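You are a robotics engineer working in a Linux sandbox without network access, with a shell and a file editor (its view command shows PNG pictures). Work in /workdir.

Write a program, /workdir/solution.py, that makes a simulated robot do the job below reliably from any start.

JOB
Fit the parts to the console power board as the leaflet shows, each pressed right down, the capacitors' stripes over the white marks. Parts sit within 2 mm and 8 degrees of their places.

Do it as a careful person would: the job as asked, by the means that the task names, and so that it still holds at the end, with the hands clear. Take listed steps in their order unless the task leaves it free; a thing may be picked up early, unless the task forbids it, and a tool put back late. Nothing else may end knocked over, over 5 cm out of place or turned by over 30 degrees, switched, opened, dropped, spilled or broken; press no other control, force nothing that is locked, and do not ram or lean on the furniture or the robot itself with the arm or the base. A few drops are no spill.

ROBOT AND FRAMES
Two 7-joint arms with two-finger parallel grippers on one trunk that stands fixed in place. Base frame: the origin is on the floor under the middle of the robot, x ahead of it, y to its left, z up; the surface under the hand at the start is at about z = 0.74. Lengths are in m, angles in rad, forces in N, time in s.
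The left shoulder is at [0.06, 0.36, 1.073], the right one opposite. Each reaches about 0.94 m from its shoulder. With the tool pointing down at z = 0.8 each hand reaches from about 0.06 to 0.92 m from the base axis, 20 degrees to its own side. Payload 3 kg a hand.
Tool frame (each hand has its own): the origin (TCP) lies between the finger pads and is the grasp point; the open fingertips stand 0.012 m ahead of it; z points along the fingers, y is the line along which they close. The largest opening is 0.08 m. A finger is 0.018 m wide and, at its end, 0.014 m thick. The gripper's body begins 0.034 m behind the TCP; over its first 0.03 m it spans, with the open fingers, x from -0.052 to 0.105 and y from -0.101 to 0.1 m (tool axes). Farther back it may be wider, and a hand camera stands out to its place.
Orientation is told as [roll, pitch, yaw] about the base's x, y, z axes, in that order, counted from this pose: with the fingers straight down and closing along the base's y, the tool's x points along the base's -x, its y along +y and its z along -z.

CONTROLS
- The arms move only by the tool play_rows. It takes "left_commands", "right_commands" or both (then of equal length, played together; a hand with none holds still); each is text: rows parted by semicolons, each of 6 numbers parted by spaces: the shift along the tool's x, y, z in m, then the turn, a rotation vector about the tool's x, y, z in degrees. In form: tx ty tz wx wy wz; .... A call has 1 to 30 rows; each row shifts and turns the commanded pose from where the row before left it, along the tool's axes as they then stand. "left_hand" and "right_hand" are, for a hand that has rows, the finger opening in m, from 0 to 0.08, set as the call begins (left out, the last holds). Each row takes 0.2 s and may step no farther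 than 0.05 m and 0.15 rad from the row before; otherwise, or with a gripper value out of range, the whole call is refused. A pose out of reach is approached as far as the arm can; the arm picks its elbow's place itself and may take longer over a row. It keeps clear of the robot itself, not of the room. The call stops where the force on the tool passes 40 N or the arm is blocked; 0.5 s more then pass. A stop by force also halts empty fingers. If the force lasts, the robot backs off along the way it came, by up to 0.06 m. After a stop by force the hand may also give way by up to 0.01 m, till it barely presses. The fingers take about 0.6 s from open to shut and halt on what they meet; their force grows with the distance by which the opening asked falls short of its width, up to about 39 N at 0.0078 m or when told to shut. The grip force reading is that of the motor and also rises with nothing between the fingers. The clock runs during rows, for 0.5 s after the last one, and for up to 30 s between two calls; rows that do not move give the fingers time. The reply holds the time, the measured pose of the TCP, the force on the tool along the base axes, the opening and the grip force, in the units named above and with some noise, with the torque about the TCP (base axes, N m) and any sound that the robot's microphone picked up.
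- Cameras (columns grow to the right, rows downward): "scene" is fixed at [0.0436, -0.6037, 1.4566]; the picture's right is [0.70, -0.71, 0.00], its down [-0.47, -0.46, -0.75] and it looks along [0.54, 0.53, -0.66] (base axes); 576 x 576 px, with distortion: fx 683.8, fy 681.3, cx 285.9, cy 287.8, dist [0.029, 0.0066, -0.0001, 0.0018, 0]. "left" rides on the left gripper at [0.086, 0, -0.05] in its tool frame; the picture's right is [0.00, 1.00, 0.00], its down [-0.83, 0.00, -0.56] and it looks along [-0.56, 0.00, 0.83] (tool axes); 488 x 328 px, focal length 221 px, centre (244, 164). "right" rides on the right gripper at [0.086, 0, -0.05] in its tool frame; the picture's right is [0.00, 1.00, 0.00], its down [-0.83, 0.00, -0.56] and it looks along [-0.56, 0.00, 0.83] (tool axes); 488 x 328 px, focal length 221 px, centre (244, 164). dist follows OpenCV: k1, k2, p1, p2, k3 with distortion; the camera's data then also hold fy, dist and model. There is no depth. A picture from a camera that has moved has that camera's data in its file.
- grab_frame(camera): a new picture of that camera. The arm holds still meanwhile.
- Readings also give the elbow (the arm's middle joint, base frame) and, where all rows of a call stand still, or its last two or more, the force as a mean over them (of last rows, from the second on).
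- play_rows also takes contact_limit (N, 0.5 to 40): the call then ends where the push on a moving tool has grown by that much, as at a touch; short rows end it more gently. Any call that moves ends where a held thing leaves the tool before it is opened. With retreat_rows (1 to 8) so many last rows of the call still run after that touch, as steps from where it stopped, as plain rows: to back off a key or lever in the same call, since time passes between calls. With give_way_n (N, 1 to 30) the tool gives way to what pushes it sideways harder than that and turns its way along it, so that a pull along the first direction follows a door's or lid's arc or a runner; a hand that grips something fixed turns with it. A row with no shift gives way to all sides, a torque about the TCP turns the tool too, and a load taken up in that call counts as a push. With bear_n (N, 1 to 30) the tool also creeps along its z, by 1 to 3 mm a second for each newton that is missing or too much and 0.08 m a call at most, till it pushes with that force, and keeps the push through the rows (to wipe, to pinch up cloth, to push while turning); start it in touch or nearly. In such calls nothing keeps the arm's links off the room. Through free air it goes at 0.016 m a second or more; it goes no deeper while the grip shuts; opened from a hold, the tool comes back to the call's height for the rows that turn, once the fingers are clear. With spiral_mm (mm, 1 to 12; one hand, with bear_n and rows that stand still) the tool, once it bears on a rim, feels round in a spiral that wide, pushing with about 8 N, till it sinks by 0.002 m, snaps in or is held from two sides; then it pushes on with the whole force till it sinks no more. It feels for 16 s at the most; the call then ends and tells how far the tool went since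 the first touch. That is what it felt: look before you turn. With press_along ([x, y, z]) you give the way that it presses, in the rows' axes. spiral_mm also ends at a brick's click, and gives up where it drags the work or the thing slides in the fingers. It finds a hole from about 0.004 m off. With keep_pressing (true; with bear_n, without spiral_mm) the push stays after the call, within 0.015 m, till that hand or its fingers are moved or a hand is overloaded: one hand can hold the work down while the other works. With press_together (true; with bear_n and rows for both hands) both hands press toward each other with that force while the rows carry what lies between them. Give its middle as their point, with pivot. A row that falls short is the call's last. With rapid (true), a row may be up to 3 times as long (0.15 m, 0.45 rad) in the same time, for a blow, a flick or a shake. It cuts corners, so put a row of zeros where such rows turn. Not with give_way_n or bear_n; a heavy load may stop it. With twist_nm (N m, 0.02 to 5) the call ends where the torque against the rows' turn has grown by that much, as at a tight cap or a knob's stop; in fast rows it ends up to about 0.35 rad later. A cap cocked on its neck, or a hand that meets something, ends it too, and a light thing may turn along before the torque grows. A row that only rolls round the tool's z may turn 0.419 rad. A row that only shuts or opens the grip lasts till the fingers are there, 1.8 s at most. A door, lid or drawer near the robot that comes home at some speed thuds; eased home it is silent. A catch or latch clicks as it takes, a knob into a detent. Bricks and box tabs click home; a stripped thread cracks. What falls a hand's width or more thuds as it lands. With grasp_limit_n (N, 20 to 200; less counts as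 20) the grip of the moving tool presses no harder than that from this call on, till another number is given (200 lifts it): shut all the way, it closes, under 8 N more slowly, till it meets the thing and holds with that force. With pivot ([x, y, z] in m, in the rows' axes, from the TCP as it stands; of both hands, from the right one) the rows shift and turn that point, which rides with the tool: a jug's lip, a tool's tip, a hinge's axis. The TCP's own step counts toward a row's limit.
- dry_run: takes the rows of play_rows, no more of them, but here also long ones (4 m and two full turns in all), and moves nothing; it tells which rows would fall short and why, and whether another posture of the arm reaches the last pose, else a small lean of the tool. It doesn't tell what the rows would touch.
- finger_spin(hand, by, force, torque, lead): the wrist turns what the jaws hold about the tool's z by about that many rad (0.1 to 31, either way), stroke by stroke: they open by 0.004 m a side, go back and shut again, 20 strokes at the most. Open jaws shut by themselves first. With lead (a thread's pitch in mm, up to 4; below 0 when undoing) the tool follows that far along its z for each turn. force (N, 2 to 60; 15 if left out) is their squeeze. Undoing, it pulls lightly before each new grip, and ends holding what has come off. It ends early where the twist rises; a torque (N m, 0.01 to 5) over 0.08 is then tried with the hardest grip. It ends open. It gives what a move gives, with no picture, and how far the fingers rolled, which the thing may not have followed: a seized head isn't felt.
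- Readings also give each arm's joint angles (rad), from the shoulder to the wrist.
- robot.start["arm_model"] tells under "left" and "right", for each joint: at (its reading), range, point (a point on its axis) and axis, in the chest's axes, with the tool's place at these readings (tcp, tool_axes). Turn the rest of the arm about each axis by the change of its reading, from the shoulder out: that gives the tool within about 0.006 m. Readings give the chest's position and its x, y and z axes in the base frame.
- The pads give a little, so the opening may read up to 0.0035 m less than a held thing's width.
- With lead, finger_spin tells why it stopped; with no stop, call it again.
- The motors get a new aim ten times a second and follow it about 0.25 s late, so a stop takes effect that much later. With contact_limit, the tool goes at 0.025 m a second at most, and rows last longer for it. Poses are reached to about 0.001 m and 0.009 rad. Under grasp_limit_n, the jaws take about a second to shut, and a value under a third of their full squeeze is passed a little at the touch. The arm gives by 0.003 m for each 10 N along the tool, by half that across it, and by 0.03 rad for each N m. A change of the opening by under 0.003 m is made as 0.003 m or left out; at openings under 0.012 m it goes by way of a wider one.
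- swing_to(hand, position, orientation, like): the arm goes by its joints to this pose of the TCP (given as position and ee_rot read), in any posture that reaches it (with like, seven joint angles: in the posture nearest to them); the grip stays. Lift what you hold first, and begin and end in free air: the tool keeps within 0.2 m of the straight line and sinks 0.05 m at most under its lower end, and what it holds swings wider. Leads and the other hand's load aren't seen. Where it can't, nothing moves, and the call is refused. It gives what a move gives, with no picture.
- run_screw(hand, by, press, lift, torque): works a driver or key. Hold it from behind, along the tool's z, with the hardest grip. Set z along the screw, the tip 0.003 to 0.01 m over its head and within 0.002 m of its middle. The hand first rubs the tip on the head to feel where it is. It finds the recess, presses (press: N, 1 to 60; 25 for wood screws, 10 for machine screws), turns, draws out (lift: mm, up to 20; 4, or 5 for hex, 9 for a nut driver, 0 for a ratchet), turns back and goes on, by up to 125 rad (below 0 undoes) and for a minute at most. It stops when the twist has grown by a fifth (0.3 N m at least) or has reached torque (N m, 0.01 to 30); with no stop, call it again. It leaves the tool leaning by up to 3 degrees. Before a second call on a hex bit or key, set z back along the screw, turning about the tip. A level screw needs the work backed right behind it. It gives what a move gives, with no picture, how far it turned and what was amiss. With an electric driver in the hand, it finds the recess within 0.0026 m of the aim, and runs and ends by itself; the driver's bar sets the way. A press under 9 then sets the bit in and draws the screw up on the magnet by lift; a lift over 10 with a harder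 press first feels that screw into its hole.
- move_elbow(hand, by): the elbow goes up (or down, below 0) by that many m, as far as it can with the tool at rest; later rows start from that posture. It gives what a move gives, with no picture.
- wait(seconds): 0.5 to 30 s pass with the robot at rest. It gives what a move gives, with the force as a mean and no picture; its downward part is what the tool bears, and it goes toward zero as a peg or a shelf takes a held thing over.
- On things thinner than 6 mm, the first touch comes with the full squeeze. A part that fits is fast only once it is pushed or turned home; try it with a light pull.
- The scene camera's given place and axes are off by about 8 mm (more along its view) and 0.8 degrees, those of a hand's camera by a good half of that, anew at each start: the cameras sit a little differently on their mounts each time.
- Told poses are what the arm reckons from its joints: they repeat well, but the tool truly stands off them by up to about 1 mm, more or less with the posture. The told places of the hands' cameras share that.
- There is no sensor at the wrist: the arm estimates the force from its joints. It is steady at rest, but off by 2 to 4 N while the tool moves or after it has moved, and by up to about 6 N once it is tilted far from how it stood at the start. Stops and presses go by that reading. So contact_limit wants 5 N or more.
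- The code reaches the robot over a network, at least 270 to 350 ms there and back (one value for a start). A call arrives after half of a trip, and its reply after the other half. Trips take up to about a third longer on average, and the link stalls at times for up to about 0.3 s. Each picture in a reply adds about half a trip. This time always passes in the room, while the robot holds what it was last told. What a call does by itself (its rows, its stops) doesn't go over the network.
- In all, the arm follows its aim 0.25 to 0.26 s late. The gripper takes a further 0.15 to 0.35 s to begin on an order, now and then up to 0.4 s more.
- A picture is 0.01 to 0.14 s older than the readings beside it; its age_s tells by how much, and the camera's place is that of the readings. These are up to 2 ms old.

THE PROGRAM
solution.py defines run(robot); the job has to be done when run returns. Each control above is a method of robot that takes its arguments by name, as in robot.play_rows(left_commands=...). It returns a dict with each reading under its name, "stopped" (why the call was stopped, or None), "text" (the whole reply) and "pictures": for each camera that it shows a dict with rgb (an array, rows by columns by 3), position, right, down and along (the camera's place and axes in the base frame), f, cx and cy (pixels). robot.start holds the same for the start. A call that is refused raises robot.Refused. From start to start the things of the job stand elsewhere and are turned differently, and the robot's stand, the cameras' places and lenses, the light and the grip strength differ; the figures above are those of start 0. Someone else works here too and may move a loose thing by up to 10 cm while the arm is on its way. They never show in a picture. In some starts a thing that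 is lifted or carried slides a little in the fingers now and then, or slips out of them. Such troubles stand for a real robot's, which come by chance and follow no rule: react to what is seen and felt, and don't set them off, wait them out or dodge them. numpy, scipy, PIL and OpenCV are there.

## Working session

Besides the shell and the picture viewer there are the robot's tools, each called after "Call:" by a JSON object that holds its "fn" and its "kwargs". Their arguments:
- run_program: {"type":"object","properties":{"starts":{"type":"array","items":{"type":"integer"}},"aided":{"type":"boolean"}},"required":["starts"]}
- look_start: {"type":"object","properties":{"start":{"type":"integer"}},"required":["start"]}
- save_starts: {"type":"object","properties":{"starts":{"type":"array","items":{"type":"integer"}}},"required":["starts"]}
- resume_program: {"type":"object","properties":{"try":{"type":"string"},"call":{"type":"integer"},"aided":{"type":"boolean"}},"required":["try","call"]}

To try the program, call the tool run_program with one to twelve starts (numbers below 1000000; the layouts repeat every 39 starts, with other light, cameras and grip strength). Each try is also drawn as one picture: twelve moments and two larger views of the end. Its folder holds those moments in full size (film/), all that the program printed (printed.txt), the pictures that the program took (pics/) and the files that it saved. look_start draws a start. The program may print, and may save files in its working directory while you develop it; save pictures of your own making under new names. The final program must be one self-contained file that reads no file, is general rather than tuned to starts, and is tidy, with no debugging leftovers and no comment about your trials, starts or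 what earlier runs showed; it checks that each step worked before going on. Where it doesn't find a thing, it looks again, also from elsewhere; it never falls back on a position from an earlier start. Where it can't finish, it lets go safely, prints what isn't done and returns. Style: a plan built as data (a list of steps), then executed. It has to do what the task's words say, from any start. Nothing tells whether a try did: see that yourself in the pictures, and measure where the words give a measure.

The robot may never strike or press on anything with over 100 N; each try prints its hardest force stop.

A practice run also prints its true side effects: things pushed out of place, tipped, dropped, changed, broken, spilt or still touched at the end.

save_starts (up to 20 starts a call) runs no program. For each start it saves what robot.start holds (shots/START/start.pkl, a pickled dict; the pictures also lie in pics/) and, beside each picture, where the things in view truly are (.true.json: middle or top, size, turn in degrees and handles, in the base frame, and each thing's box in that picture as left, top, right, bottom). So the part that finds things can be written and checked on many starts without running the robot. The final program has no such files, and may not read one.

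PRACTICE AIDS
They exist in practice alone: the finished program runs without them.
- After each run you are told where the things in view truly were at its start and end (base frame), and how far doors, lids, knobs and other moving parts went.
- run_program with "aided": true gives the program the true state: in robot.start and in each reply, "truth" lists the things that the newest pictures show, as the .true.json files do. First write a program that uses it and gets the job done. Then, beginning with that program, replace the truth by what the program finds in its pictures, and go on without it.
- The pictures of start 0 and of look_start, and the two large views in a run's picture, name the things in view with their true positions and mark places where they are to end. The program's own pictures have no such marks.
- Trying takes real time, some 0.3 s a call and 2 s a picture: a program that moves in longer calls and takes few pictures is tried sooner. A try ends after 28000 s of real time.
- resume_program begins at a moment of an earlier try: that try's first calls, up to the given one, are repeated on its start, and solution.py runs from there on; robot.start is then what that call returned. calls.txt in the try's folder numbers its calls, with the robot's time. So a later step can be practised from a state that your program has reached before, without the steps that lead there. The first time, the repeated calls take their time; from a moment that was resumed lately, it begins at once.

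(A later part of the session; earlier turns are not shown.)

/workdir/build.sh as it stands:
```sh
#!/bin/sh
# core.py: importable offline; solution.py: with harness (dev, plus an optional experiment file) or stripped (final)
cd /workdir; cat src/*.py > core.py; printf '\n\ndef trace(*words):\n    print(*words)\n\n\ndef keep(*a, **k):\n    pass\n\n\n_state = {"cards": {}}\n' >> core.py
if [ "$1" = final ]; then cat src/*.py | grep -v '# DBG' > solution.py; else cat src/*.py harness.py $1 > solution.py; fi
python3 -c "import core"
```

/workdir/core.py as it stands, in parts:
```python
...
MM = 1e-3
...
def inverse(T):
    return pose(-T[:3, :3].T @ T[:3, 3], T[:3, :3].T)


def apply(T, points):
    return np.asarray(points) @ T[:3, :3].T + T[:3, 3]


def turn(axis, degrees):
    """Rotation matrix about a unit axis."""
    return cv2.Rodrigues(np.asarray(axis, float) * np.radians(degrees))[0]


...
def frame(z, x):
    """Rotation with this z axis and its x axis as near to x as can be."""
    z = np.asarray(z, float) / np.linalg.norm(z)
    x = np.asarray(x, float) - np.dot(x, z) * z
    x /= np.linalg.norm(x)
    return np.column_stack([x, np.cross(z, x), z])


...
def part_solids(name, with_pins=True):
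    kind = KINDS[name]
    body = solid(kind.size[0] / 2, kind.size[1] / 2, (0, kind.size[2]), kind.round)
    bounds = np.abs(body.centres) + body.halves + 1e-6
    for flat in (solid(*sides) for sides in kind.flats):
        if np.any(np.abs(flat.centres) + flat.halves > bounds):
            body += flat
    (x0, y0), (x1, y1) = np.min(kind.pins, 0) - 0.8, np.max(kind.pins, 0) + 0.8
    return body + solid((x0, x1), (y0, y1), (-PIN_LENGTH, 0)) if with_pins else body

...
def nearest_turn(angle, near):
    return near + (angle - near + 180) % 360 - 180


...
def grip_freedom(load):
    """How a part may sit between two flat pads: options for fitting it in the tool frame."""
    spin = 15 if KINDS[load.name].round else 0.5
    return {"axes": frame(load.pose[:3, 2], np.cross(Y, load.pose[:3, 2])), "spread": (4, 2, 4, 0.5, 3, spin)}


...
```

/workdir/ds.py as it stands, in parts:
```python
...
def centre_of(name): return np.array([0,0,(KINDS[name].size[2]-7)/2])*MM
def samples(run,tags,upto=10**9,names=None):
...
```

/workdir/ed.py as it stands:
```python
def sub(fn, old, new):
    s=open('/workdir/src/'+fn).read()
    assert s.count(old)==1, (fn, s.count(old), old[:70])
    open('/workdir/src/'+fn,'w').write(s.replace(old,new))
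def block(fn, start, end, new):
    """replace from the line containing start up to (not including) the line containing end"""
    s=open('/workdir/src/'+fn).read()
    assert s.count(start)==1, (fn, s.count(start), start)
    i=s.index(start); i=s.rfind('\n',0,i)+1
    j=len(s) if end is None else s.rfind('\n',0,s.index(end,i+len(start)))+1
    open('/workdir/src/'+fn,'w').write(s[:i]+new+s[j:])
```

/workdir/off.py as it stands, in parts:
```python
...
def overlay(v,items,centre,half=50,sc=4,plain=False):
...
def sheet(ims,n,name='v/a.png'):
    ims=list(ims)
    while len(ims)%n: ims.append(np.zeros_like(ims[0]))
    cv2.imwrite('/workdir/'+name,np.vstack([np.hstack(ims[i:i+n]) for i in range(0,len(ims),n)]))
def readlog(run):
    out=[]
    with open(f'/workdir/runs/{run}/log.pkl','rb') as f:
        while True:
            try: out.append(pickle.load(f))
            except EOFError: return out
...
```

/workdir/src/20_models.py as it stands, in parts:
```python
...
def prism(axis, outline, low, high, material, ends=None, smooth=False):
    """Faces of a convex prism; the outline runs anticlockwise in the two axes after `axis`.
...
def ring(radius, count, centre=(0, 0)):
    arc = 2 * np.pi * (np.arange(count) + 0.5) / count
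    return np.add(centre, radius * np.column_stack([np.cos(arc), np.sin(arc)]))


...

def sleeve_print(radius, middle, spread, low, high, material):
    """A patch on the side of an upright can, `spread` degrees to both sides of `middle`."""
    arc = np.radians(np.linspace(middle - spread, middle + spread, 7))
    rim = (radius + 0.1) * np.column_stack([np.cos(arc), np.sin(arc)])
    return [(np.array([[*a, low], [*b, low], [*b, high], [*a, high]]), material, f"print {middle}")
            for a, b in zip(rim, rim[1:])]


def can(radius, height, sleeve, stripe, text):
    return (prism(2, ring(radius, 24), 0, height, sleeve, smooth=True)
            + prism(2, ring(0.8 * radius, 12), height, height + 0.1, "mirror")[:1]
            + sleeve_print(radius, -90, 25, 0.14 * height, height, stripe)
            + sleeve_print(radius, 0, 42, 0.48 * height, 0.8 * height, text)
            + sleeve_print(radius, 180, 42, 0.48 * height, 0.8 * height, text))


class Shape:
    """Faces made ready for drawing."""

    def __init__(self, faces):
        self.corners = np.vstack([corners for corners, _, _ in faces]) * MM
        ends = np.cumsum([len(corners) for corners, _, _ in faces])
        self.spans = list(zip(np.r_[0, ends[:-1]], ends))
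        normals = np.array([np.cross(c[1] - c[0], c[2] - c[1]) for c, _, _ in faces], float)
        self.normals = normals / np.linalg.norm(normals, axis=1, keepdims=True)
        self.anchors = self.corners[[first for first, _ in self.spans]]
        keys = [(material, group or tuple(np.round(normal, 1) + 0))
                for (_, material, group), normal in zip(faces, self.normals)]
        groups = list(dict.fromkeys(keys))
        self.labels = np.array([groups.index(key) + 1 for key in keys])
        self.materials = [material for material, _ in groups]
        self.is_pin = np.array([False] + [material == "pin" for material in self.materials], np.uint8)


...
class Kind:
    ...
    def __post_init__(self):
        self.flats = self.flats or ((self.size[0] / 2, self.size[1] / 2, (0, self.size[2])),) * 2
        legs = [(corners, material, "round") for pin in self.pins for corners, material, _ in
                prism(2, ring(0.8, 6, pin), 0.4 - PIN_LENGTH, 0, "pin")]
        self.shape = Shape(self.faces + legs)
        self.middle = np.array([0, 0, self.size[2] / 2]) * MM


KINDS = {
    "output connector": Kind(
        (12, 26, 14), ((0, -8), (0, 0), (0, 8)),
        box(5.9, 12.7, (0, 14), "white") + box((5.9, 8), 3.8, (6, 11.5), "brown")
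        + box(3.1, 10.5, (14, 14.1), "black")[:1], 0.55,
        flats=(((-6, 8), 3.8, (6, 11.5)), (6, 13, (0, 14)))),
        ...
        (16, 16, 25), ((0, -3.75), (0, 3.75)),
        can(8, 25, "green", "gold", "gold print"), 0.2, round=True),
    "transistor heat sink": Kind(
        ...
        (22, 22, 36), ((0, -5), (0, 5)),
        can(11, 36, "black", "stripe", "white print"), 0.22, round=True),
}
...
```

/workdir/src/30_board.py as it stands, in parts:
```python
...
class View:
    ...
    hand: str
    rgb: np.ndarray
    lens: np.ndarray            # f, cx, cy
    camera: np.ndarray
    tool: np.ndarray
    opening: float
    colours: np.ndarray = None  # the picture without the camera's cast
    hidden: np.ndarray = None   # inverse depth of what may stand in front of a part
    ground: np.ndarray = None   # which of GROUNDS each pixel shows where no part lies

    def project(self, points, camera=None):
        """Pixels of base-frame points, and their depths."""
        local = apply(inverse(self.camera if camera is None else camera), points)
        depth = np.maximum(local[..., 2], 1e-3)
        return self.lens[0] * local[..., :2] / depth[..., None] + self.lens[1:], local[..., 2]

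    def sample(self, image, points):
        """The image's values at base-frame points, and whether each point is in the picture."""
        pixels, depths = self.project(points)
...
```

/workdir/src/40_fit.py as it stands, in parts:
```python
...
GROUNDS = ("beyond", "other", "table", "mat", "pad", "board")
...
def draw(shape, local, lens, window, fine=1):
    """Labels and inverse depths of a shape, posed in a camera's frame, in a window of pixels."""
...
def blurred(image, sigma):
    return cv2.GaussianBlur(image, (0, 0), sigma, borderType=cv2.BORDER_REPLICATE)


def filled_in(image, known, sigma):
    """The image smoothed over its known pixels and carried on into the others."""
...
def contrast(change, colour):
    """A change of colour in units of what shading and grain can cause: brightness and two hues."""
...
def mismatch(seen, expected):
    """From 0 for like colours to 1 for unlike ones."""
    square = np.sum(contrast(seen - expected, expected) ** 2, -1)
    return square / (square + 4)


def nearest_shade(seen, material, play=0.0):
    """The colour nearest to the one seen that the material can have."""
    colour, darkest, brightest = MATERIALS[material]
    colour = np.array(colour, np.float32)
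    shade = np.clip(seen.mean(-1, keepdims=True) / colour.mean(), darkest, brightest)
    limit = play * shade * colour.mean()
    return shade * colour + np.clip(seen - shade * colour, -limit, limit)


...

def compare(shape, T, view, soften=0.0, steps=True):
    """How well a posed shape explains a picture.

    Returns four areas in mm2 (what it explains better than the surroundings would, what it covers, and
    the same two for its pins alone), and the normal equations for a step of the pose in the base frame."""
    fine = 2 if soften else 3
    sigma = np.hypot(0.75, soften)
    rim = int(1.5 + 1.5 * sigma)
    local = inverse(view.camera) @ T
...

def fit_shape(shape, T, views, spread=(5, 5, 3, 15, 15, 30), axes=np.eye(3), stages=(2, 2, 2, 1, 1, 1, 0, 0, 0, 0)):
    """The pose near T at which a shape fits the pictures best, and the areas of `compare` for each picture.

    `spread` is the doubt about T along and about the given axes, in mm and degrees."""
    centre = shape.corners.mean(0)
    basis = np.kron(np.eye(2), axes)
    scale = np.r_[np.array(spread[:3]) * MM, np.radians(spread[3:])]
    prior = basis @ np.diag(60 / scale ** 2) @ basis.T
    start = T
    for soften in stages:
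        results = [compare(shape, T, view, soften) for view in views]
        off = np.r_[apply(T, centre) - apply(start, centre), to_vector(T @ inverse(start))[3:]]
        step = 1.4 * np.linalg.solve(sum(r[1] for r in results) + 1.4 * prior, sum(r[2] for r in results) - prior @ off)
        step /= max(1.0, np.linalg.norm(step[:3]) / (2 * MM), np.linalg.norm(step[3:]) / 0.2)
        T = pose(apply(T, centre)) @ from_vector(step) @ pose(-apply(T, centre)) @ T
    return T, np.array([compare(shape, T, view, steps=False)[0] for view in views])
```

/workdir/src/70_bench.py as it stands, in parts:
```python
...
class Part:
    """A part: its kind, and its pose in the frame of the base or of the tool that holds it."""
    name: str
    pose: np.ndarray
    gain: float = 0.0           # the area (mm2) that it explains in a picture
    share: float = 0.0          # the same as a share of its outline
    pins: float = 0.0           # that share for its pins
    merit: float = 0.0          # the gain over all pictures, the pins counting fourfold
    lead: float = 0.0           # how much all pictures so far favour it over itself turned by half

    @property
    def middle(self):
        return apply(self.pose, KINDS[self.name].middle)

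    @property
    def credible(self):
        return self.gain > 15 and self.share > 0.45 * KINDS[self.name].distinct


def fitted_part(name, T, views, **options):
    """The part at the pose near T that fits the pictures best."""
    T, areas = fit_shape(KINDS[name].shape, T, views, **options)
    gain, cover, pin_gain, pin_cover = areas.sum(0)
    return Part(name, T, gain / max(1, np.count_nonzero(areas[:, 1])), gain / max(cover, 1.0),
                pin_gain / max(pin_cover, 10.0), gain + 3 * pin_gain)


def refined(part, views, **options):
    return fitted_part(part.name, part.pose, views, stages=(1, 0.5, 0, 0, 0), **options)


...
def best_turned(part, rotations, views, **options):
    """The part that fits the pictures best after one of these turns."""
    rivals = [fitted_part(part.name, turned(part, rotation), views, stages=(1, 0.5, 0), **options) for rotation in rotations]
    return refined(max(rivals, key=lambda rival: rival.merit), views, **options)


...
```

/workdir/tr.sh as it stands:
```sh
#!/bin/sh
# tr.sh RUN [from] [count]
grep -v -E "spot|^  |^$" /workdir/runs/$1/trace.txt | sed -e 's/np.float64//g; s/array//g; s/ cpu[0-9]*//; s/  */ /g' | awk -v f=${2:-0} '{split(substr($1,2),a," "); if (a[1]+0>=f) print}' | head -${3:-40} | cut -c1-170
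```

View /workdir/v/a.png

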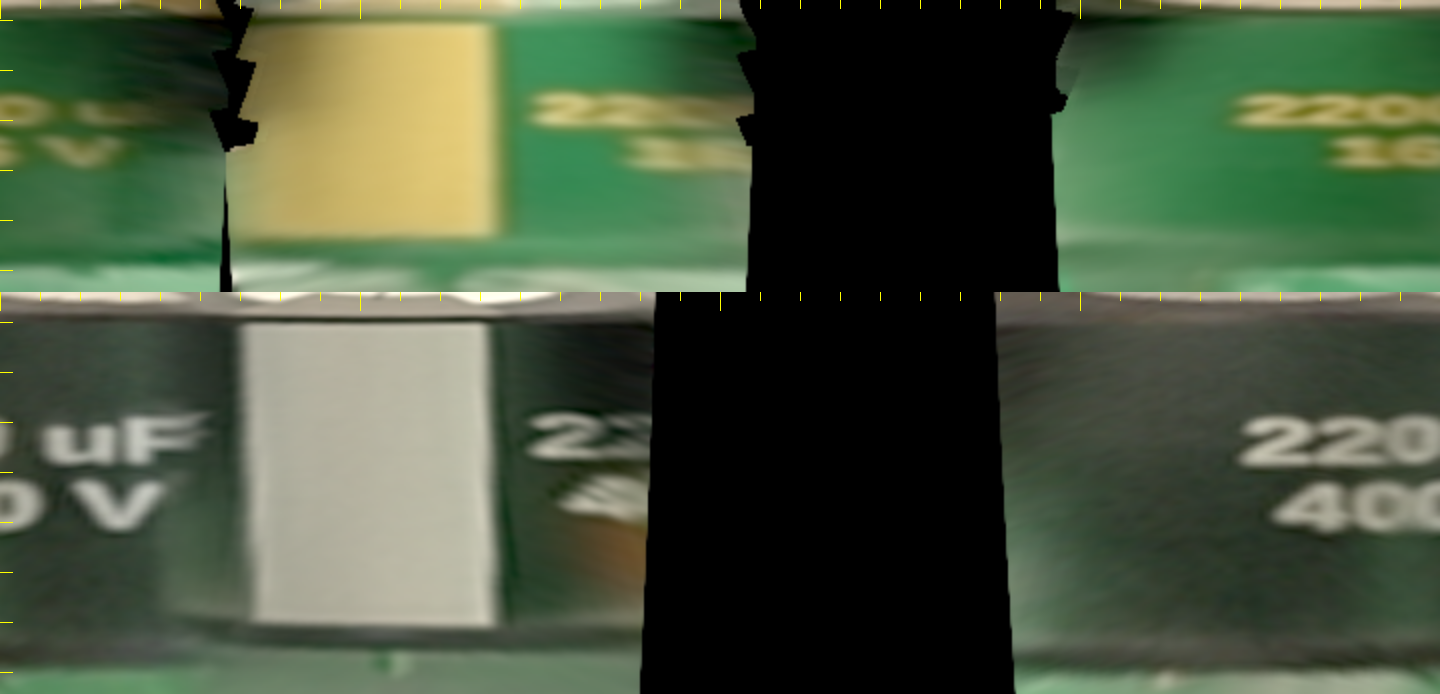

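```bash
cd /workdir && python3 - <<'E'
from ed import *
block('20_models.py','def sleeve_print(','class Shape','''def sleeve_print(radius, middle, spread, low, high, material):
    """A patch on the side of an upright can, `spread` degrees to both sides of `middle`."""
    arc = np.radians(np.linspace(middle - spread, middle + spread, 7))
    rim = (radius + 0.1) * np.column_stack([np.cos(arc), np.sin(arc)])
    return [(np.array([[*a, low], [*b, low], [*b, high], [*a, high]]), material, f"print {middle}")
            for a, b in zip(rim, rim[1:])]


def can(radius, height, sleeve, stripe, text, second_line):
    band = sleeve_print(radius, -90, 32, 0.135 * height, height, stripe)
    fold = [(np.vstack([corners[[3, 2]], corners[[2, 3]] * (0.7, 0.7, 1)]) + 0.2 * Z, stripe, None) for corners, _, _ in band]
    lines = [face for middle in (0, 180) for spread, low in ((49, 0.58), (second_line, 0.41))
             for face in sleeve_print(radius, middle, spread, low * height, (low + 0.13) * height, text)]
    return (prism(2, ring(radius, 24), 0, height, sleeve, smooth=True)
            + prism(2, ring(0.8 * radius, 12), height, height + 0.1, "mirror")[:1] + band + fold + lines)


''')
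sub('20_models.py','"gold", "gold print")','"gold", "gold print", 28)')
sub('20_models.py','"stripe", "white print")','"stripe", "white print", 41)')
sub('20_models.py','''        self.is_pin = np.array([False] + [material == "pin" for material in self.materials], np.uint8)
''','')
sub('20_models.py','''        self.shape = Shape(self.faces + legs)
''','''        self.shape, self.body = Shape(self.faces + legs), Shape(self.faces)
''')
block('40_fit.py','def compare(','def fit_shape(','''def compare(shape, T, view, soften=0.0, steps=True, whole=None):
    """How well a posed shape, which may be a piece of a `whole`, explains a picture.

    Returns two areas in mm2 (what it explains better than the surroundings would, and what it covers),
    and the normal equations for a step of the pose in the base frame."""
    fine = 2 if soften else 3
    sigma = np.hypot(0.75, soften)
    rim = int(1.5 + 1.5 * sigma)
    local = inverse(view.camera) @ T
    pixels, depths = view.project(apply(T, (whole or shape).corners))
    x0, y0 = np.maximum(pixels.min(0) - rim - 5, 0).astype(int)
    x1, y1 = np.minimum(pixels.max(0) + rim + 6, view.rgb.shape[1::-1]).astype(int)
    if depths.min() < 0.03 or x1 - x0 < 20 or y1 - y0 < 20:
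        return np.zeros(2), np.zeros((6, 6)), np.zeros(6)
    size = (x1 - x0, y1 - y0)
    labels, nearness = draw(shape, local, view.lens, (x0, y0, *size), fine)
    if whole:
        nearness = draw(whole, local, view.lens, (x0, y0, *size), fine)[1]
    sharp = view.colours[y0:y1, x0:x1]
    seen = blurred(sharp, soften) if soften else sharp
    coarse = labels[fine // 2::fine, fine // 2::fine]
    nearness = nearness[fine // 2::fine, fine // 2::fine]
    around = np.ones((2 * rim + 1,) * 2, np.uint8)
    reach = cv2.dilate(nearness, around)
    nearness = np.where(nearness > 0, cv2.dilate(nearness, around[:3, :3]), reach)
    usable = (reach > 0) & ~(view.hidden[y0:y1, x0:x1] > nearness)

    inner = cv2.erode(coarse, around[:3, :3]) == cv2.dilate(coarse, around[:3, :3])
    weight = ((0.03 + inner) * usable).ravel()
    count = len(shape.materials) + 1
    total = np.bincount(coarse.ravel(), weight, count) + 1e-6
    means = np.column_stack([np.bincount(coarse.ravel(), weight * sharp[..., c].ravel(), count) for c in range(3)])
    table = np.zeros((count, 4), np.float32)
    for label, material in enumerate(shape.materials, 1):
        table[label] = (*nearest_shade(means[label] / total[label], material, 0.07, view.dim), 1)
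    layer = blurred(cv2.resize(table[labels], size, interpolation=cv2.INTER_AREA), sigma)
    behind = filled_in(sharp, reach == 0, 2.0)[usable]
    seen, cover = seen[usable], layer[usable][:, 3]
    expected = layer[usable][:, :3] + (1 - cover[:, None]) * behind
    depth = 1 / nearness[usable]
    cell = (depth / view.lens[0] / MM) ** 2
    without, within = mismatch(seen, behind), mismatch(seen, expected)
    if view.ground is not None:
        for ground, material in (("pad", "black"), ("other", "grey")):
            on = view.ground[y0:y1, x0:x1][usable] == GROUNDS.index(ground)
            seen_odd, expected_odd = (mismatch(c[on], nearest_shade(c[on], material, 0.04)) for c in (seen, expected))
            without[on] = np.minimum(without[on], seen_odd)
            within[on] = np.minimum(within[on], np.maximum(seen_odd, expected_odd))
    areas = np.array([np.sum(cell * (without - within)), np.sum(cell * cover)])
    if not steps:
        return areas, None, None

    rows, columns = np.nonzero(usable)
    rays = np.column_stack([(columns + x0 - view.lens[1]) / view.lens[0],
                            (rows + y0 - view.lens[2]) / view.lens[0], np.ones(len(rows))])
    slopes = []
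    for dx, dy in ((1, 0), (0, 1)):
        slope = cv2.Sobel(layer, cv2.CV_32F, dx, dy, ksize=1, scale=0.5)[usable]
        slopes.append(contrast(slope[:, :3] - slope[:, 3:] * behind, expected))
    error = contrast(seen - expected, expected)
    trust = 1 / (1 + np.sum(error ** 2, -1) / 4)
    along = np.stack([slopes[0], slopes[1], -slopes[0] * rays[:, :1] - slopes[1] * rays[:, 1:2]], -1)
    along = -(along * (view.lens[0] / depth)[:, None, None]) @ view.camera[:3, :3].T
    lever = apply(view.camera, rays * depth[:, None]) - apply(T, shape.corners.mean(0))
    jacobian = np.concatenate([along, np.cross(lever[:, None], along)], -1)
    jacobian = (jacobian * np.sqrt(trust)[:, None, None]).reshape(-1, 6)
    error = (error * np.sqrt(trust)[:, None]).ravel()
    return areas, jacobian.T @ jacobian, jacobian.T @ error


''')
sub('40_fit.py','''def nearest_shade(seen, material, play=0.0):
    """The colour nearest to the one seen that the material can have."""''','''def nearest_shade(seen, material, play=0.0, dim=1.0):
    """The colour nearest to the one seen that the material can have; `dim` allows for deeper shadow."""''')
sub('40_fit.py','colour.mean(), darkest, brightest)','colour.mean(), dim * darkest, brightest)')
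sub('30_board.py','''    ground: np.ndarray = None   # which of GROUNDS each pixel shows where no part lies
''','''    ground: np.ndarray = None   # which of GROUNDS each pixel shows where no part lies
    dim: float = 1.0            # how much darker than usual a part may show, as under a hand
''')
sub('70_bench.py','''    pins: float = 0.0           # that share for its pins
    merit: float = 0.0          # the gain over all pictures, the pins counting fourfold
''','''    pins: float = 0.0           # the area that its pins add to the gain, over all pictures
    merit: float = 0.0          # the gain over all pictures, the pins counting fourfold
''')
block('70_bench.py','    T, areas = fit_shape(KINDS[name].shape','def refined(','''    kind = KINDS[name]
    T, areas = fit_shape(kind.shape, T, views, **options)
    gain, cover = areas.sum(0)
    pins = gain - sum(compare(kind.body, T, view, steps=False, whole=kind.shape)[0][0] for view in views)
    return Part(name, T, gain / max(1, np.count_nonzero(areas[:, 1])), gain / max(cover, 1.0), pins, gain + 3 * pins)


''')
E
./build.sh; cat > t37.py <<'E'
# flips: merit of right vs flipped hypotheses, errors against the truth
from ds import *
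from collections import defaultdict
core.trace=lambda *a:None
tags=sys.argv[1].split(','); dim=float(sys.argv[2]); S=defaultdict(list)
for run in sys.argv[3:] or ('014_start2','014_start3','014_start9'):
    seen=defaultdict(int)
    for tag,call,V,th,t in samples(run,tags,568 if run=='014_start9' else 10**9):
        if not t: continue
        b=th['before']; key=(b.name,tag,tuple(np.round(t['local']*200)))
        seen[key]+=1
        if seen[key]>2: continue
        for v in V: v.dim=dim
        o=grip_freedom(b) if tag in('measure','slide') else {}
        p=fitted_part(b.name,b.pose,V,**o)
        r=best_turned(p,[turn(X,180),turn(Y,180)],V,**o)
        e=lambda q:(apply(q.pose,centre_of(q.name))-t['local'])*1e3
        if np.linalg.norm(e(r))<np.linalg.norm(e(p))-2: p,r=r,p
        W=t['frame']@p.pose; dy=nearest_turn(2*(np.degrees(np.arctan2(W[1,0],W[0,0]))-t['yaw']),0)/2 if t['tilt']<10 else np.nan
        S[b.name].append((run[-1],call,p,r,e(p),dy))
for name,L in S.items():
    E=np.array([l[4] for l in L]); print(name,len(L),'err mean',E.mean(0).round(1),'sd',E.std(0).round(1),'share',np.round(np.percentile([l[2].share for l in L],[0,50]),2),'dyaw',[round(l[5]) for l in L if l[5]==l[5]])
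    print('     pins/rival pins/lead:',' '.join(f'{l[2].pins:.0f}/{l[3].pins:.0f}/{l[2].merit-l[3].merit:.0f}'+(f'({l[0]}:{l[1]})' if l[2].merit<l[3].merit else '') for l in L))
E
(python3 t37.py measure 1.0 > o1.txt &  python3 t37.py review 1.0 > o2.txt; wait); cat o1.txt; echo; cat o2.txt
```

```text
output connector 7 err mean [-0.   0.8  0.5] sd [0.4 0.5 0.4] share [0.43 0.55] dyaw []
     pins/rival pins/lead: 0/18/138 31/-5/137 33/-6/138 0/24/146 45/-9/207 -0/11/142 12/-7/71
mains connector 9 err mean [-0.1 -0.8 -0. ] sd [0.9 1.3 0.5] share [0.27 0.41] dyaw []
     pins/rival pins/lead: 0/19/63 -5/2/-30(2:186) 19/-4/89 0/17/110 27/-1/111 -0/8/98 10/-2/35 0/4/202 18/-3/83
film capacitor 8 err mean [ 0.6  0.4 -0.9] sd [0.9 0.5 0.7] share [0.39 0.57] dyaw []
     pins/rival pins/lead: 42/0/170 -0/12/-44(2:258) 0/-10/42 0/-18/80 -0/20/-88(3:304) -0/12/-48(3:343) 0/-3/15 -1/-10/36
disc varistor 5 err mean [-0.7 -0.4  0. ] sd [0.5 0.3 0.3] share [0.51 0.54] dyaw []
     pins/rival pins/lead: 37/1/154 36/1/156 45/-0/198 8/-2/50 0/-2/19
bridge rectifier 3 err mean [-0.5 -0.9 -0.5] sd [0.9 1.3 0.7] share [0.41 0.45] dyaw []
     pins/rival pins/lead: 28/-2/138 19/-7/85 35/-1/138
copper choke 4 err mean [-0.5  0.2 -0.3] sd [0.3 0.3 0.2] share [0.33 0.36] dyaw []
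     pins/rival pins/lead: -2/-11/235 33/-13/363 -0/-10/285 65/-5/331
transformer 3 err mean [ 0.6 -0.7 -1.2] sd [0.7 0.2 0.8] share [0.5  0.53] dyaw []
     pins/rival pins/lead: 35/0/537 9/0/404 -12/0/467
small capacitor 17 err mean [0.5 0.3 0.2] sd [0.7 0.7 0.7] share [0.19 0.45] dyaw []
     pins/rival pins/lead: -0/15/31 22/0/188 22/-0/190 -0/13/139 34/1/223 32/0/217 0/26/126 0/4/163 34/2/168 35/0/187 30/-2/175 -9/-3/-95(3:965) -10/-5/2 3/-19/237 38/-3/212 35/-3/193 42/-3/232
transistor heat sink 4 err mean [-0.3  0.8  0.9] sd [0.2 0.3 0.4] share [0.17 0.25] dyaw []
     pins/rival pins/lead: 0/-6/52 0/-7/61 0/-17/115 18/0/384
large capacitor 12 err mean [-1.  -0.4 -1.8] sd [1.1 0.6 1.3] share [-0.03  0.29] dyaw []
     pins/rival pins/lead: 0/11/196 0/16/161 -11/0/-93(2:1164) 12/0/198 0/25/160 -16/0/-36(3:1267) -31/0/-51(3:1271) -30/0/-96(3:1274) 0/26/150 -24/0/-41(3:1369) 29/0/269 22/0/209

output connector 4 err mean [-0.1  2.  -1.1] sd [0.9 3.6 0.3] share [-0.17  0.71] dyaw []
     pins/rival pins/lead: 32/-6/322 51/-3/401 0/-10/-511(3:127) -1/-9/168
mains connector 5 err mean [ 0.4 -0.5  0.3] sd [0.9 0.3 0.9] share [0.32 0.48] dyaw []
     pins/rival pins/lead: -30/0/-69(2:147) 103/-3/433 101/-3/432 21/-1/78 91/-10/400
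film capacitor 12 err mean [-0.  -0.3  0.2] sd [0.6 0.8 0.8] share [0.2  0.74] dyaw [0]
     pins/rival pins/lead: -1/-23/92 -14/-1/345 8/-11/80 9/-16/108 32/-2/138 34/-13/193 14/-19/139 17/-8/103 8/-2/43 41/-7/197 -0/-12/51 17/-16/141
disc varistor 6 err mean [-0.1  0.2  0.1] sd [0.2 0.7 0.2] share [0.43 0.59] dyaw [0, 1, -1, 6]
     pins/rival pins/lead: -1/-13/77 -2/0/7 -0/-5/47 7/-5/80 9/-5/89 -1/-2/16
bridge rectifier 3 err mean [-4.   0.5  0.3] sd [2.4 0.4 0.8] share [0.1  0.11] dyaw [1, -2, -1]
     pins/rival pins/lead: 3/-4/61 -3/-8/41 -0/-5/71
copper choke 2 err mean [-0.4  0.5  0.1] sd [0.3 0.1 0.5] share [0.36 0.38] dyaw []
     pins/rival pins/lead: 78/-4/612 139/-7/762
transformer 2 err mean [0.1 0.3 0.6] sd [0.2 0.1 0.1] share [0.59 0.59] dyaw [0, 0]
     pins/rival pins/lead: -0/-10/1197 0/-6/1096
small capacitor 11 err mean [-0.7 -0.2 -0.8] sd [3.3 0.5 1.2] share [-0.3   0.29] dyaw []
     pins/rival pins/lead: 0/-6/94 10/-7/16 42/-2/242 27/-5/197 19/1/169 24/1/190 30/-0/205 3/1/138 -3/20/-176(3:845) 49/-1/221 57/-3/268
transistor heat sink 5 err mean [ 0.   0.1 -0.9] sd [0.2 0.1 0.3] share [0.29 0.29] dyaw []
     pins/rival pins/lead: 18/-2/157 -2/-34/143 -1/-35/141 -3/-34/154 26/-5/181
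large capacitor 6 err mean [ 1.   1.  -0.4] sd [1.7 2.7 0.8] share [-0.07  0.32] dyaw []
     pins/rival pins/lead: 48/-3/381 32/-1/270 4/-0/-96(2:1128) 43/-1/400 44/-1/374 37/-1/395
```

```bash
cd /workdir && cat > t38.py <<'E'
# t38.py TAG RUN:CALL[:flip] ...  overlay of refits with the present code
from ds import *
core.trace=lambda *a:None
tag=sys.argv[1]; ims=[]; sc=int(os.environ.get('SC',3)); half=int(os.environ.get('HALF',48))
for spec in sys.argv[2:]:
    run,calls,*flip=spec.split(':'); calls=calls.split(',')
    for tg,call,V,th,t in samples(run,[tag]):
        if str(call) not in calls: continue
        b=th[os.environ.get('W','before')]; o=grip_freedom(b) if tag in('measure','slide') else {}
        for v in V: v.dim=float(os.environ.get('DIM',1))
        p=fitted_part(b.name,b.pose,V,**o)
        if flip: p=best_turned(p,[turn(X,180),turn(Y,180)],V,**o)
        print(call,p.name,round(p.gain),round(p.share,2),round(p.pins),t and ((apply(p.pose,centre_of(p.name))-t['local'])*1e3).round(1))
        for v in V[:2]:
            if os.environ.get('PLAIN'): ims.append(overlay(v,[],p.middle,half,sc,True))
            ims.append(overlay(v,[(KINDS[p.name].shape,p.pose)],p.middle,half,sc)); cv2.putText(ims[-1],str(call),(3,14),0,0.5,(0,255,255))
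sheet(ims[:16],4)
E
python3 t38.py measure 014_start3:304,343:f 014_start2:258:f 014_start2:186,1164 014_start3:1267,1274,965
```

```text
304 film capacitor 218 0.41 20 [-5.8  0.7 -1.4]
343 film capacitor 275 0.52 12 [-4.9  0.9 -1.7]
258 film capacitor 219 0.41 12 [-6.5  0.2 -1.6]
186 mains connector 138 0.49 -5 [-2.1 -4.  -0.8]
1164 large capacitor 1 0.0 -11 [-0.4  0.4 -2.8]
965 small capacitor 62 0.19 -9 [ 2.4  1.7 -0.4]
1267 large capacitor -14 -0.03 -16 [-2.3 -1.1 -4.3]
1274 large capacitor 65 0.12 -30 [-1.4 -0.6 -3. ]
```

View /workdir/v/a.png

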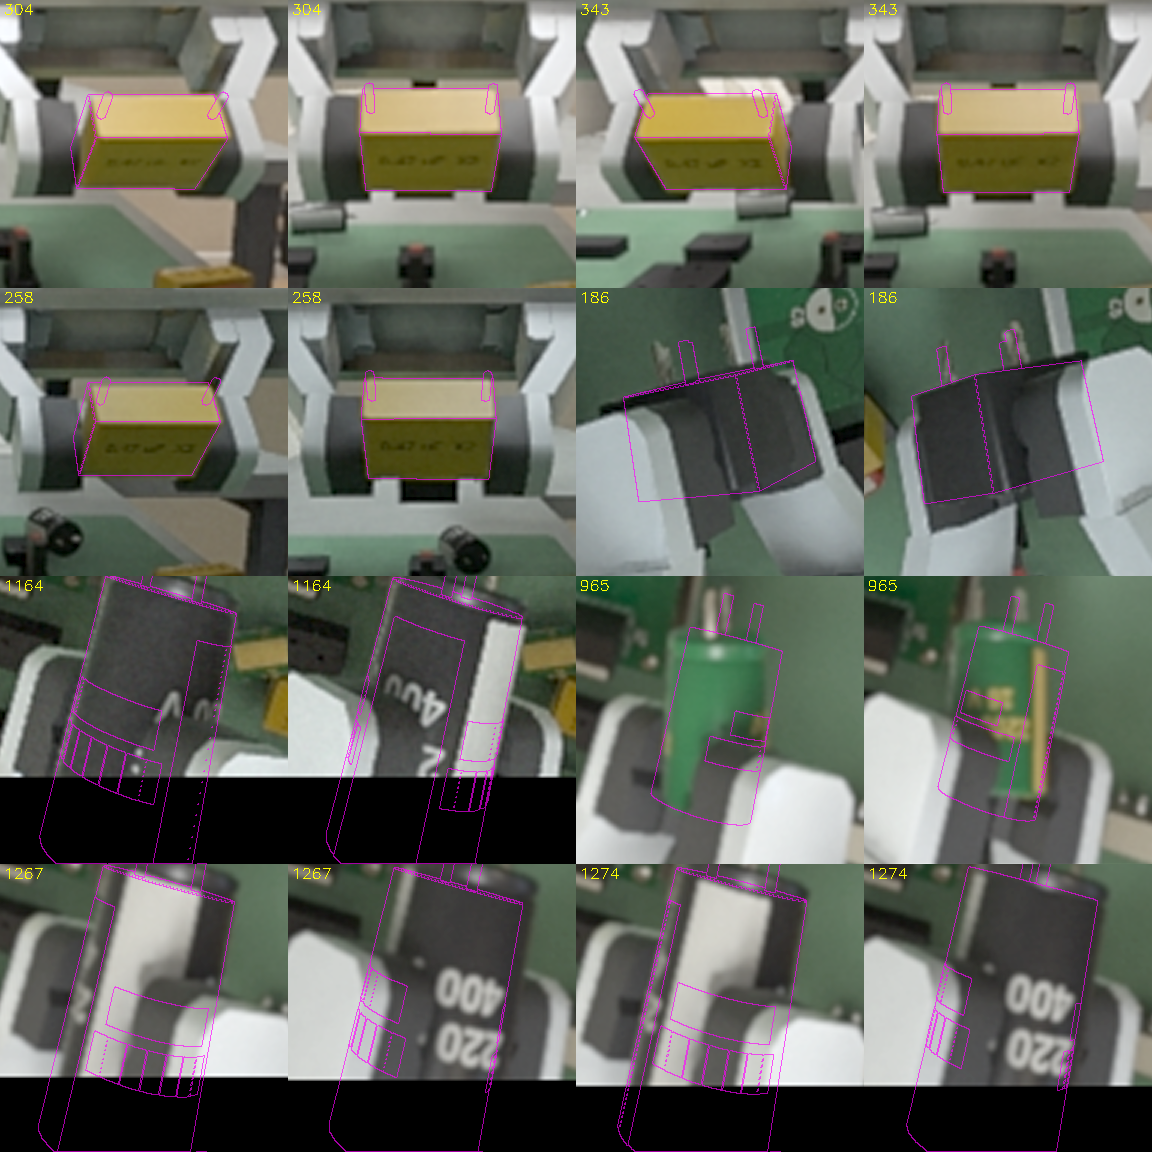

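```bash
cd /workdir && ./tr.sh 014_start3 1222 60 | grep -v -E "settle|mark|upside|close in|dry" | cut -c1-140 | head -22; (python3 t37.py slide 1.0 > o1.txt &  python3 t37.py slide 0.35 > o2.txt; wait); grep -v rival o1.txt | cut -c1-150; echo; cat o2.txt | cut -c1-170
```

```text
[1227 2398s] ways 550 419 had 0 now 131
[1227 2398s] review large capacitor -> large capacitor [445.92 115.32 759.55] [ 0.98 -0.19 -0.02] 238 237 0.3
[1227 2398s] fetch C2 2.3 right (([ 9. , -0.18, -0.5 ]), ([-1. , 0.02, -0. ]), (0.27), (0.027999999999999997))
[1233 2416s] hover [1.23 1.76 0.01] 1.1 194 0.25
[1238 2425s] grip 20.5 of 22.0
[1247 2441s] ways 409 329 had 131 now 115
[1247 2441s] measure [63.48 -0.45 0.73] [-0.59 -1.25 -3.41] 204 0.29 0.0
[1247 2441s] hand over [ 0. 0. 30.] [ 0.97 -0.26 0. ] 1.0
[1255 2454s] grip 21.3 of 22.0
[1267 2476s] ways 184 8 had 115 now 175
[1267 2476s] measure [176.13 35.9 -0.27] [ 2.96 0.12 -10.58] 92 0.26 0.0
[1271 2489s] ways 316 9 had 115 now 307
[1271 2489s] measure [-174.3 -42.84 0.39] [-0.09 -2.65 -7.02] 105 0.25 0.0
[1274 2493s] ways 444 36 had 115 now 408
[1274 2493s] measure [-173.84 -42.68 -0.37] [ 1.43 -0.67 -6.95] 111 0.23 0.0
[1274 2493s] TROUBLE the part sits otherwise in the fingers than was planned
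[1285 2518s] ways 483 401 had 408 now 82
[1285 2518s] measure [130.29 122.2 3.9 ] [1.24 0.69 1.84] 223 0.44 0.15
[1285 2518s] TROUBLE the part sits otherwise in the fingers than was planned
[1295 2536s] ways 481 229 had 82 now 332
[1295 2536s] measure [ 0.13 1.12 -4.24] [-0.96 0.45 3.12] 215 0.36 0.36
[1300 2548s] slide 2.0 [-3.27 -0.22 1.15] [-0.45 1.24 7.69] 0.32
output connector 3 err mean [-0.   0.7  0.2] sd [0.2 0.4 0.1] share [0.43 0.47] dyaw [0, 0, 0]
mains connector 3 err mean [ 1.2  0.8 -0.1] sd [1.2 0.7 0.6] share [0.32 0.38] dyaw [0, 1, 0]
disc varistor 4 err mean [-3.5 -1.   1.4] sd [0.6 1.1 0.8] share [-0.24 -0.02] dyaw [0, 0, 1, 12]
bridge rectifier 2 err mean [-2.7 -2.5  1.1] sd [1.2 1.7 0.5] share [-0.34 -0.02] dyaw [-1, 0]
copper choke 2 err mean [ 2.3 -0.4 -2.3] sd [0.6 0.  0.2] share [0.4  0.41] dyaw [0, -1]
transformer 3 err mean [-0.9  0.4  0.7] sd [0.5 0.3 0.1] share [0.5  0.51] dyaw [0, 1, 1]
small capacitor 12 err mean [-2.2  0.2  1.5] sd [0.8 0.4 0.5] share [0.18 0.44] dyaw [5, 3, 1, 2, 3, 1, 0, 0, -1, -1, 0, 1]
large capacitor 4 err mean [-2.3 -0.1  1.2] sd [0.4 0.4 0.5] share [0.36 0.44] dyaw [0, -1, 0, 1]
transistor heat sink 1 err mean [ 2.9  1.6 -2.5] sd [0. 0. 0.] share [0.44 0.44] dyaw [-1]

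output connector 3 err mean [0.1 0.7 0.2] sd [0.2 0.4 0.1] share [0.51 0.56] dyaw [0, 0, 0]
     pins/rival pins/lead: -0/-5/34 -0/-4/28 0/-4/29
mains connector 3 err mean [0.8 0.4 0.1] sd [1.  0.6 0.6] share [0.35 0.4 ] dyaw [0, 1, 0]
     pins/rival pins/lead: -0/9/-11(2:199) -0/-5/14 1/6/31
disc varistor 4 err mean [-3.  -0.1  1.5] sd [0.5 0.3 0.6] share [0.29 0.32] dyaw [0, 0, 1, 12]
     pins/rival pins/lead: 1/-6/42 1/-1/27 0/-5/40 -1/2/5
bridge rectifier 2 err mean [-2.4 -2.1  1.5] sd [0.8 1.2 0.9] share [-0.23  0.08] dyaw [-1, 0]
     pins/rival pins/lead: -1/-14/63 -4/-7/2
copper choke 2 err mean [ 2.  -0.4 -2.1] sd [0.9 0.  0. ] share [0.46 0.47] dyaw [0, -1]
     pins/rival pins/lead: -1/-1/171 2/-9/137
transformer 3 err mean [-0.9  0.4  0.8] sd [0.5 0.3 0.2] share [0.51 0.52] dyaw [0, 1, 1]
     pins/rival pins/lead: 1/-11/321 0/1/163 -0/3/153
small capacitor 12 err mean [-2.5  0.2  1.7] sd [0.9 0.4 0.6] share [0.26 0.45] dyaw [5, 3, 3, 2, 3, 1, 0, 0, -1, -1, 0, 1]
     pins/rival pins/lead: 0/-1/61 0/-0/61 -1/1/45 0/-0/52 1/0/54 -0/2/68 0/1/71 -1/3/55 0/9/61 0/6/77 0/5/87 0/4/87
large capacitor 4 err mean [-2.5 -0.1  1.3] sd [0.4 0.4 0.5] share [0.37 0.45] dyaw [0, -1, 0, 1]
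     pins/rival pins/lead: -0/-6/110 -0/-6/114 0/-8/88 0/-0/102
transistor heat sink 1 err mean [ 3.1  1.6 -2.7] sd [0. 0. 0.] share [0.44 0.44] dyaw [-1]
     pins/rival pins/lead: 2/-4/41
```

```bash
cd /workdir && ./tr.sh 014_start3 70 70 | grep -v -E "settle|mark|close in|dry" | cut -c1-140 | head -36; python3 - <<'E'
from off import *
# parts that moved without being near a hand
for run in ('014_start2','014_start3','014_start9'):
    last={}; tools=[]
    for i,(n,a,r) in enumerate(readlog(run)[:568 if run[-1]=='9' else None]):
        if 'left_position' in r: tools.append((i,np.array([r['left_position'],r['right_position']])))
        for x in r.get('truth',[]):
            if 'capacitor' in x['name'] and x['name']!='film capacitor' or 'box' in x['name']: continue
            c=np.array(x['centre'])
            if x['name'] in last:
                j,o=last[x['name']]
                if np.linalg.norm(c-o)>0.004 and min(np.linalg.norm(t-o,axis=1).min() for k,t in tools if k>=j-1)>0.05: print(run,j,i,x['name'],o*1e3,c*1e3)
            last[x['name']]=(i,c)
E
```

```text
[75 114s] ways 849 765 had 0 now 84
[75 114s] review output connector -> output connector [ 528.73 -360.86 753.5 ] [ 1. 0. -0.02] 328 328 0.71
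[75 114s] fetch J2 2.2 right (([10.3 , -0. , 1.63]), ([-0.98, 0. , 0.21]), (0.65), (0.032))
[78 119s] hover [0.27 0.71 0.07] 0.5 310 0.69
[81 125s] grip 25.5 of 26.0
[90 138s] upside down? 301 106 0.0 -0.0
[90 138s] ways 301 276 had 84 now 105
[90 138s] measure [-0.04 -0.5 -0.06] [ 1.57 1.67 -1.4 ] 151 0.48 0.0
[90 138s] hand over [ 1. 0. 14.5] [-1. 0. 0.] 1.0
[97 149s] grip 12.9 of 14.0
[110 174s] ways 460 461 had 105 now 79
[110 174s] measure [ 0.01 0.97 -0.03] [-0.47 0.12 -1.34] 156 0.77 0.69
[110 174s] TROUBLE the part sits otherwise in the fingers than was planned
[110 174s] set down 0.3 [-174. -108. 14.]
[116 187s] reply: stopped in row 5 (left hand): the force on the tool changed by as much as was asked; the commanded pose now li []
[127 209s] ways 790 732 had 0 now 58
[127 209s] review output connector -> output connector [364.98 71.17 755.98] [-0.95 -0.02 0.3 ] -68 363 0.78
[127 209s] fetch J2 5.4 left (([-8.8 , 0. , 5.37]), ([ 0.98, 0. , -0.21]), (1.0), (0.04))
[133 224s] hover [-0.81 -3.24 0.03] 3.0 220 0.47
[138 233s] grip 25.5 of 26.0
[139 236s] set down 1.5 [-174. -108. 8.]
[152 269s] ways 400 393 had 0 now 7
[152 269s] review output connector -> output connector [315.54 -10.74 752.34] [-0.95 0.08 -0.29] 150 149 0.32
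[152 269s] fetch J2 1.0 left (([-8.22, 0. , 8.84]), ([0.91, 0. , 0.41]), (1.0), (0.04))
[155 274s] hover [ 1.36 -0.25 -0.14] 1.1 33 0.08
[155 274s] TROUBLE the part has moved
[161 284s] ways 343 303 had 0 now 39
[161 284s] review output connector -> output connector [316.8 -11.29 755.65] [-0.99 0.12 -0.07] 144 143 0.31
[161 284s] fetch J2 2.8 left (([-11.8 , 0. , 0.13]), ([0.98, 0. , 0.21]), (0.36), (0.04))
[164 289s] hover [ 1.56 -0.59 -0.11] 3.0 26 0.06
[164 289s] TROUBLE the part has moved
[170 300s] upside down? 338 276 0.2 0.02
[170 300s] ways 338 299 had 0 now 39
[170 300s] review output connector -> output connector [317.73 -11.32 757.6 ] [-0.99 0.14 -0.06] 139 141 0.31
[170 300s] fetch J2 1.1 left (([-10.3 , 0. , 4.63]), ([0.98, 0. , 0.21]), (0.9), (0.04))
[173 304s] hover [ 2.18 -0.86 -0.12] 3.2 23 0.05
014_start2 118 119 output connector [ 565. -189.  804.] [472. -86. 874.]
014_start2 361 362 disc varistor [570.   3. 808.] [474. -83. 877.]
014_start2 374 375 disc varistor [570.   2. 808.] [475. -84. 877.]
014_start2 387 388 disc varistor [570.   2. 808.] [474. -83. 876.]
014_start2 400 401 disc varistor [570.   3. 808.] [474. -84. 877.]
014_start2 413 414 disc varistor [570.   3. 808.] [474. -83. 876.]
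014_start2 426 427 disc varistor [569.   3. 808.] [474. -83. 876.]
014_start2 439 440 disc varistor [569.   3. 808.] [415.  -1. 801.]
014_start3 652 653 transformer [ 511. -118.  809.] [422. -96. 878.]
014_start3 673 674 transformer [ 508. -119.  809.] [420. -97. 878.]
014_start9 321 322 film capacitor [316.  95. 753.] [320. 164. 753.]
014_start9 322 323 film capacitor [320. 164. 753.] [321. 183. 753.]
014_start9 422 423 disc varistor [472.  99. 808.] [374.  16. 875.]
014_start9 450 451 disc varistor [374.  15. 876.] [378.  57. 911.]
014_start9 468 469 disc varistor [373.  15. 878.] [377.  57. 913.]
014_start9 486 487 disc varistor [372.  14. 877.] [377.  56. 912.]
014_start9 504 505 disc varistor [373.  14. 877.] [378.  56. 912.]
014_start9 522 523 disc varistor [372.  15. 878.] [378.  56. 913.]
014_start9 540 541 disc varistor [373.  13. 877.] [378.  55. 911.]
```

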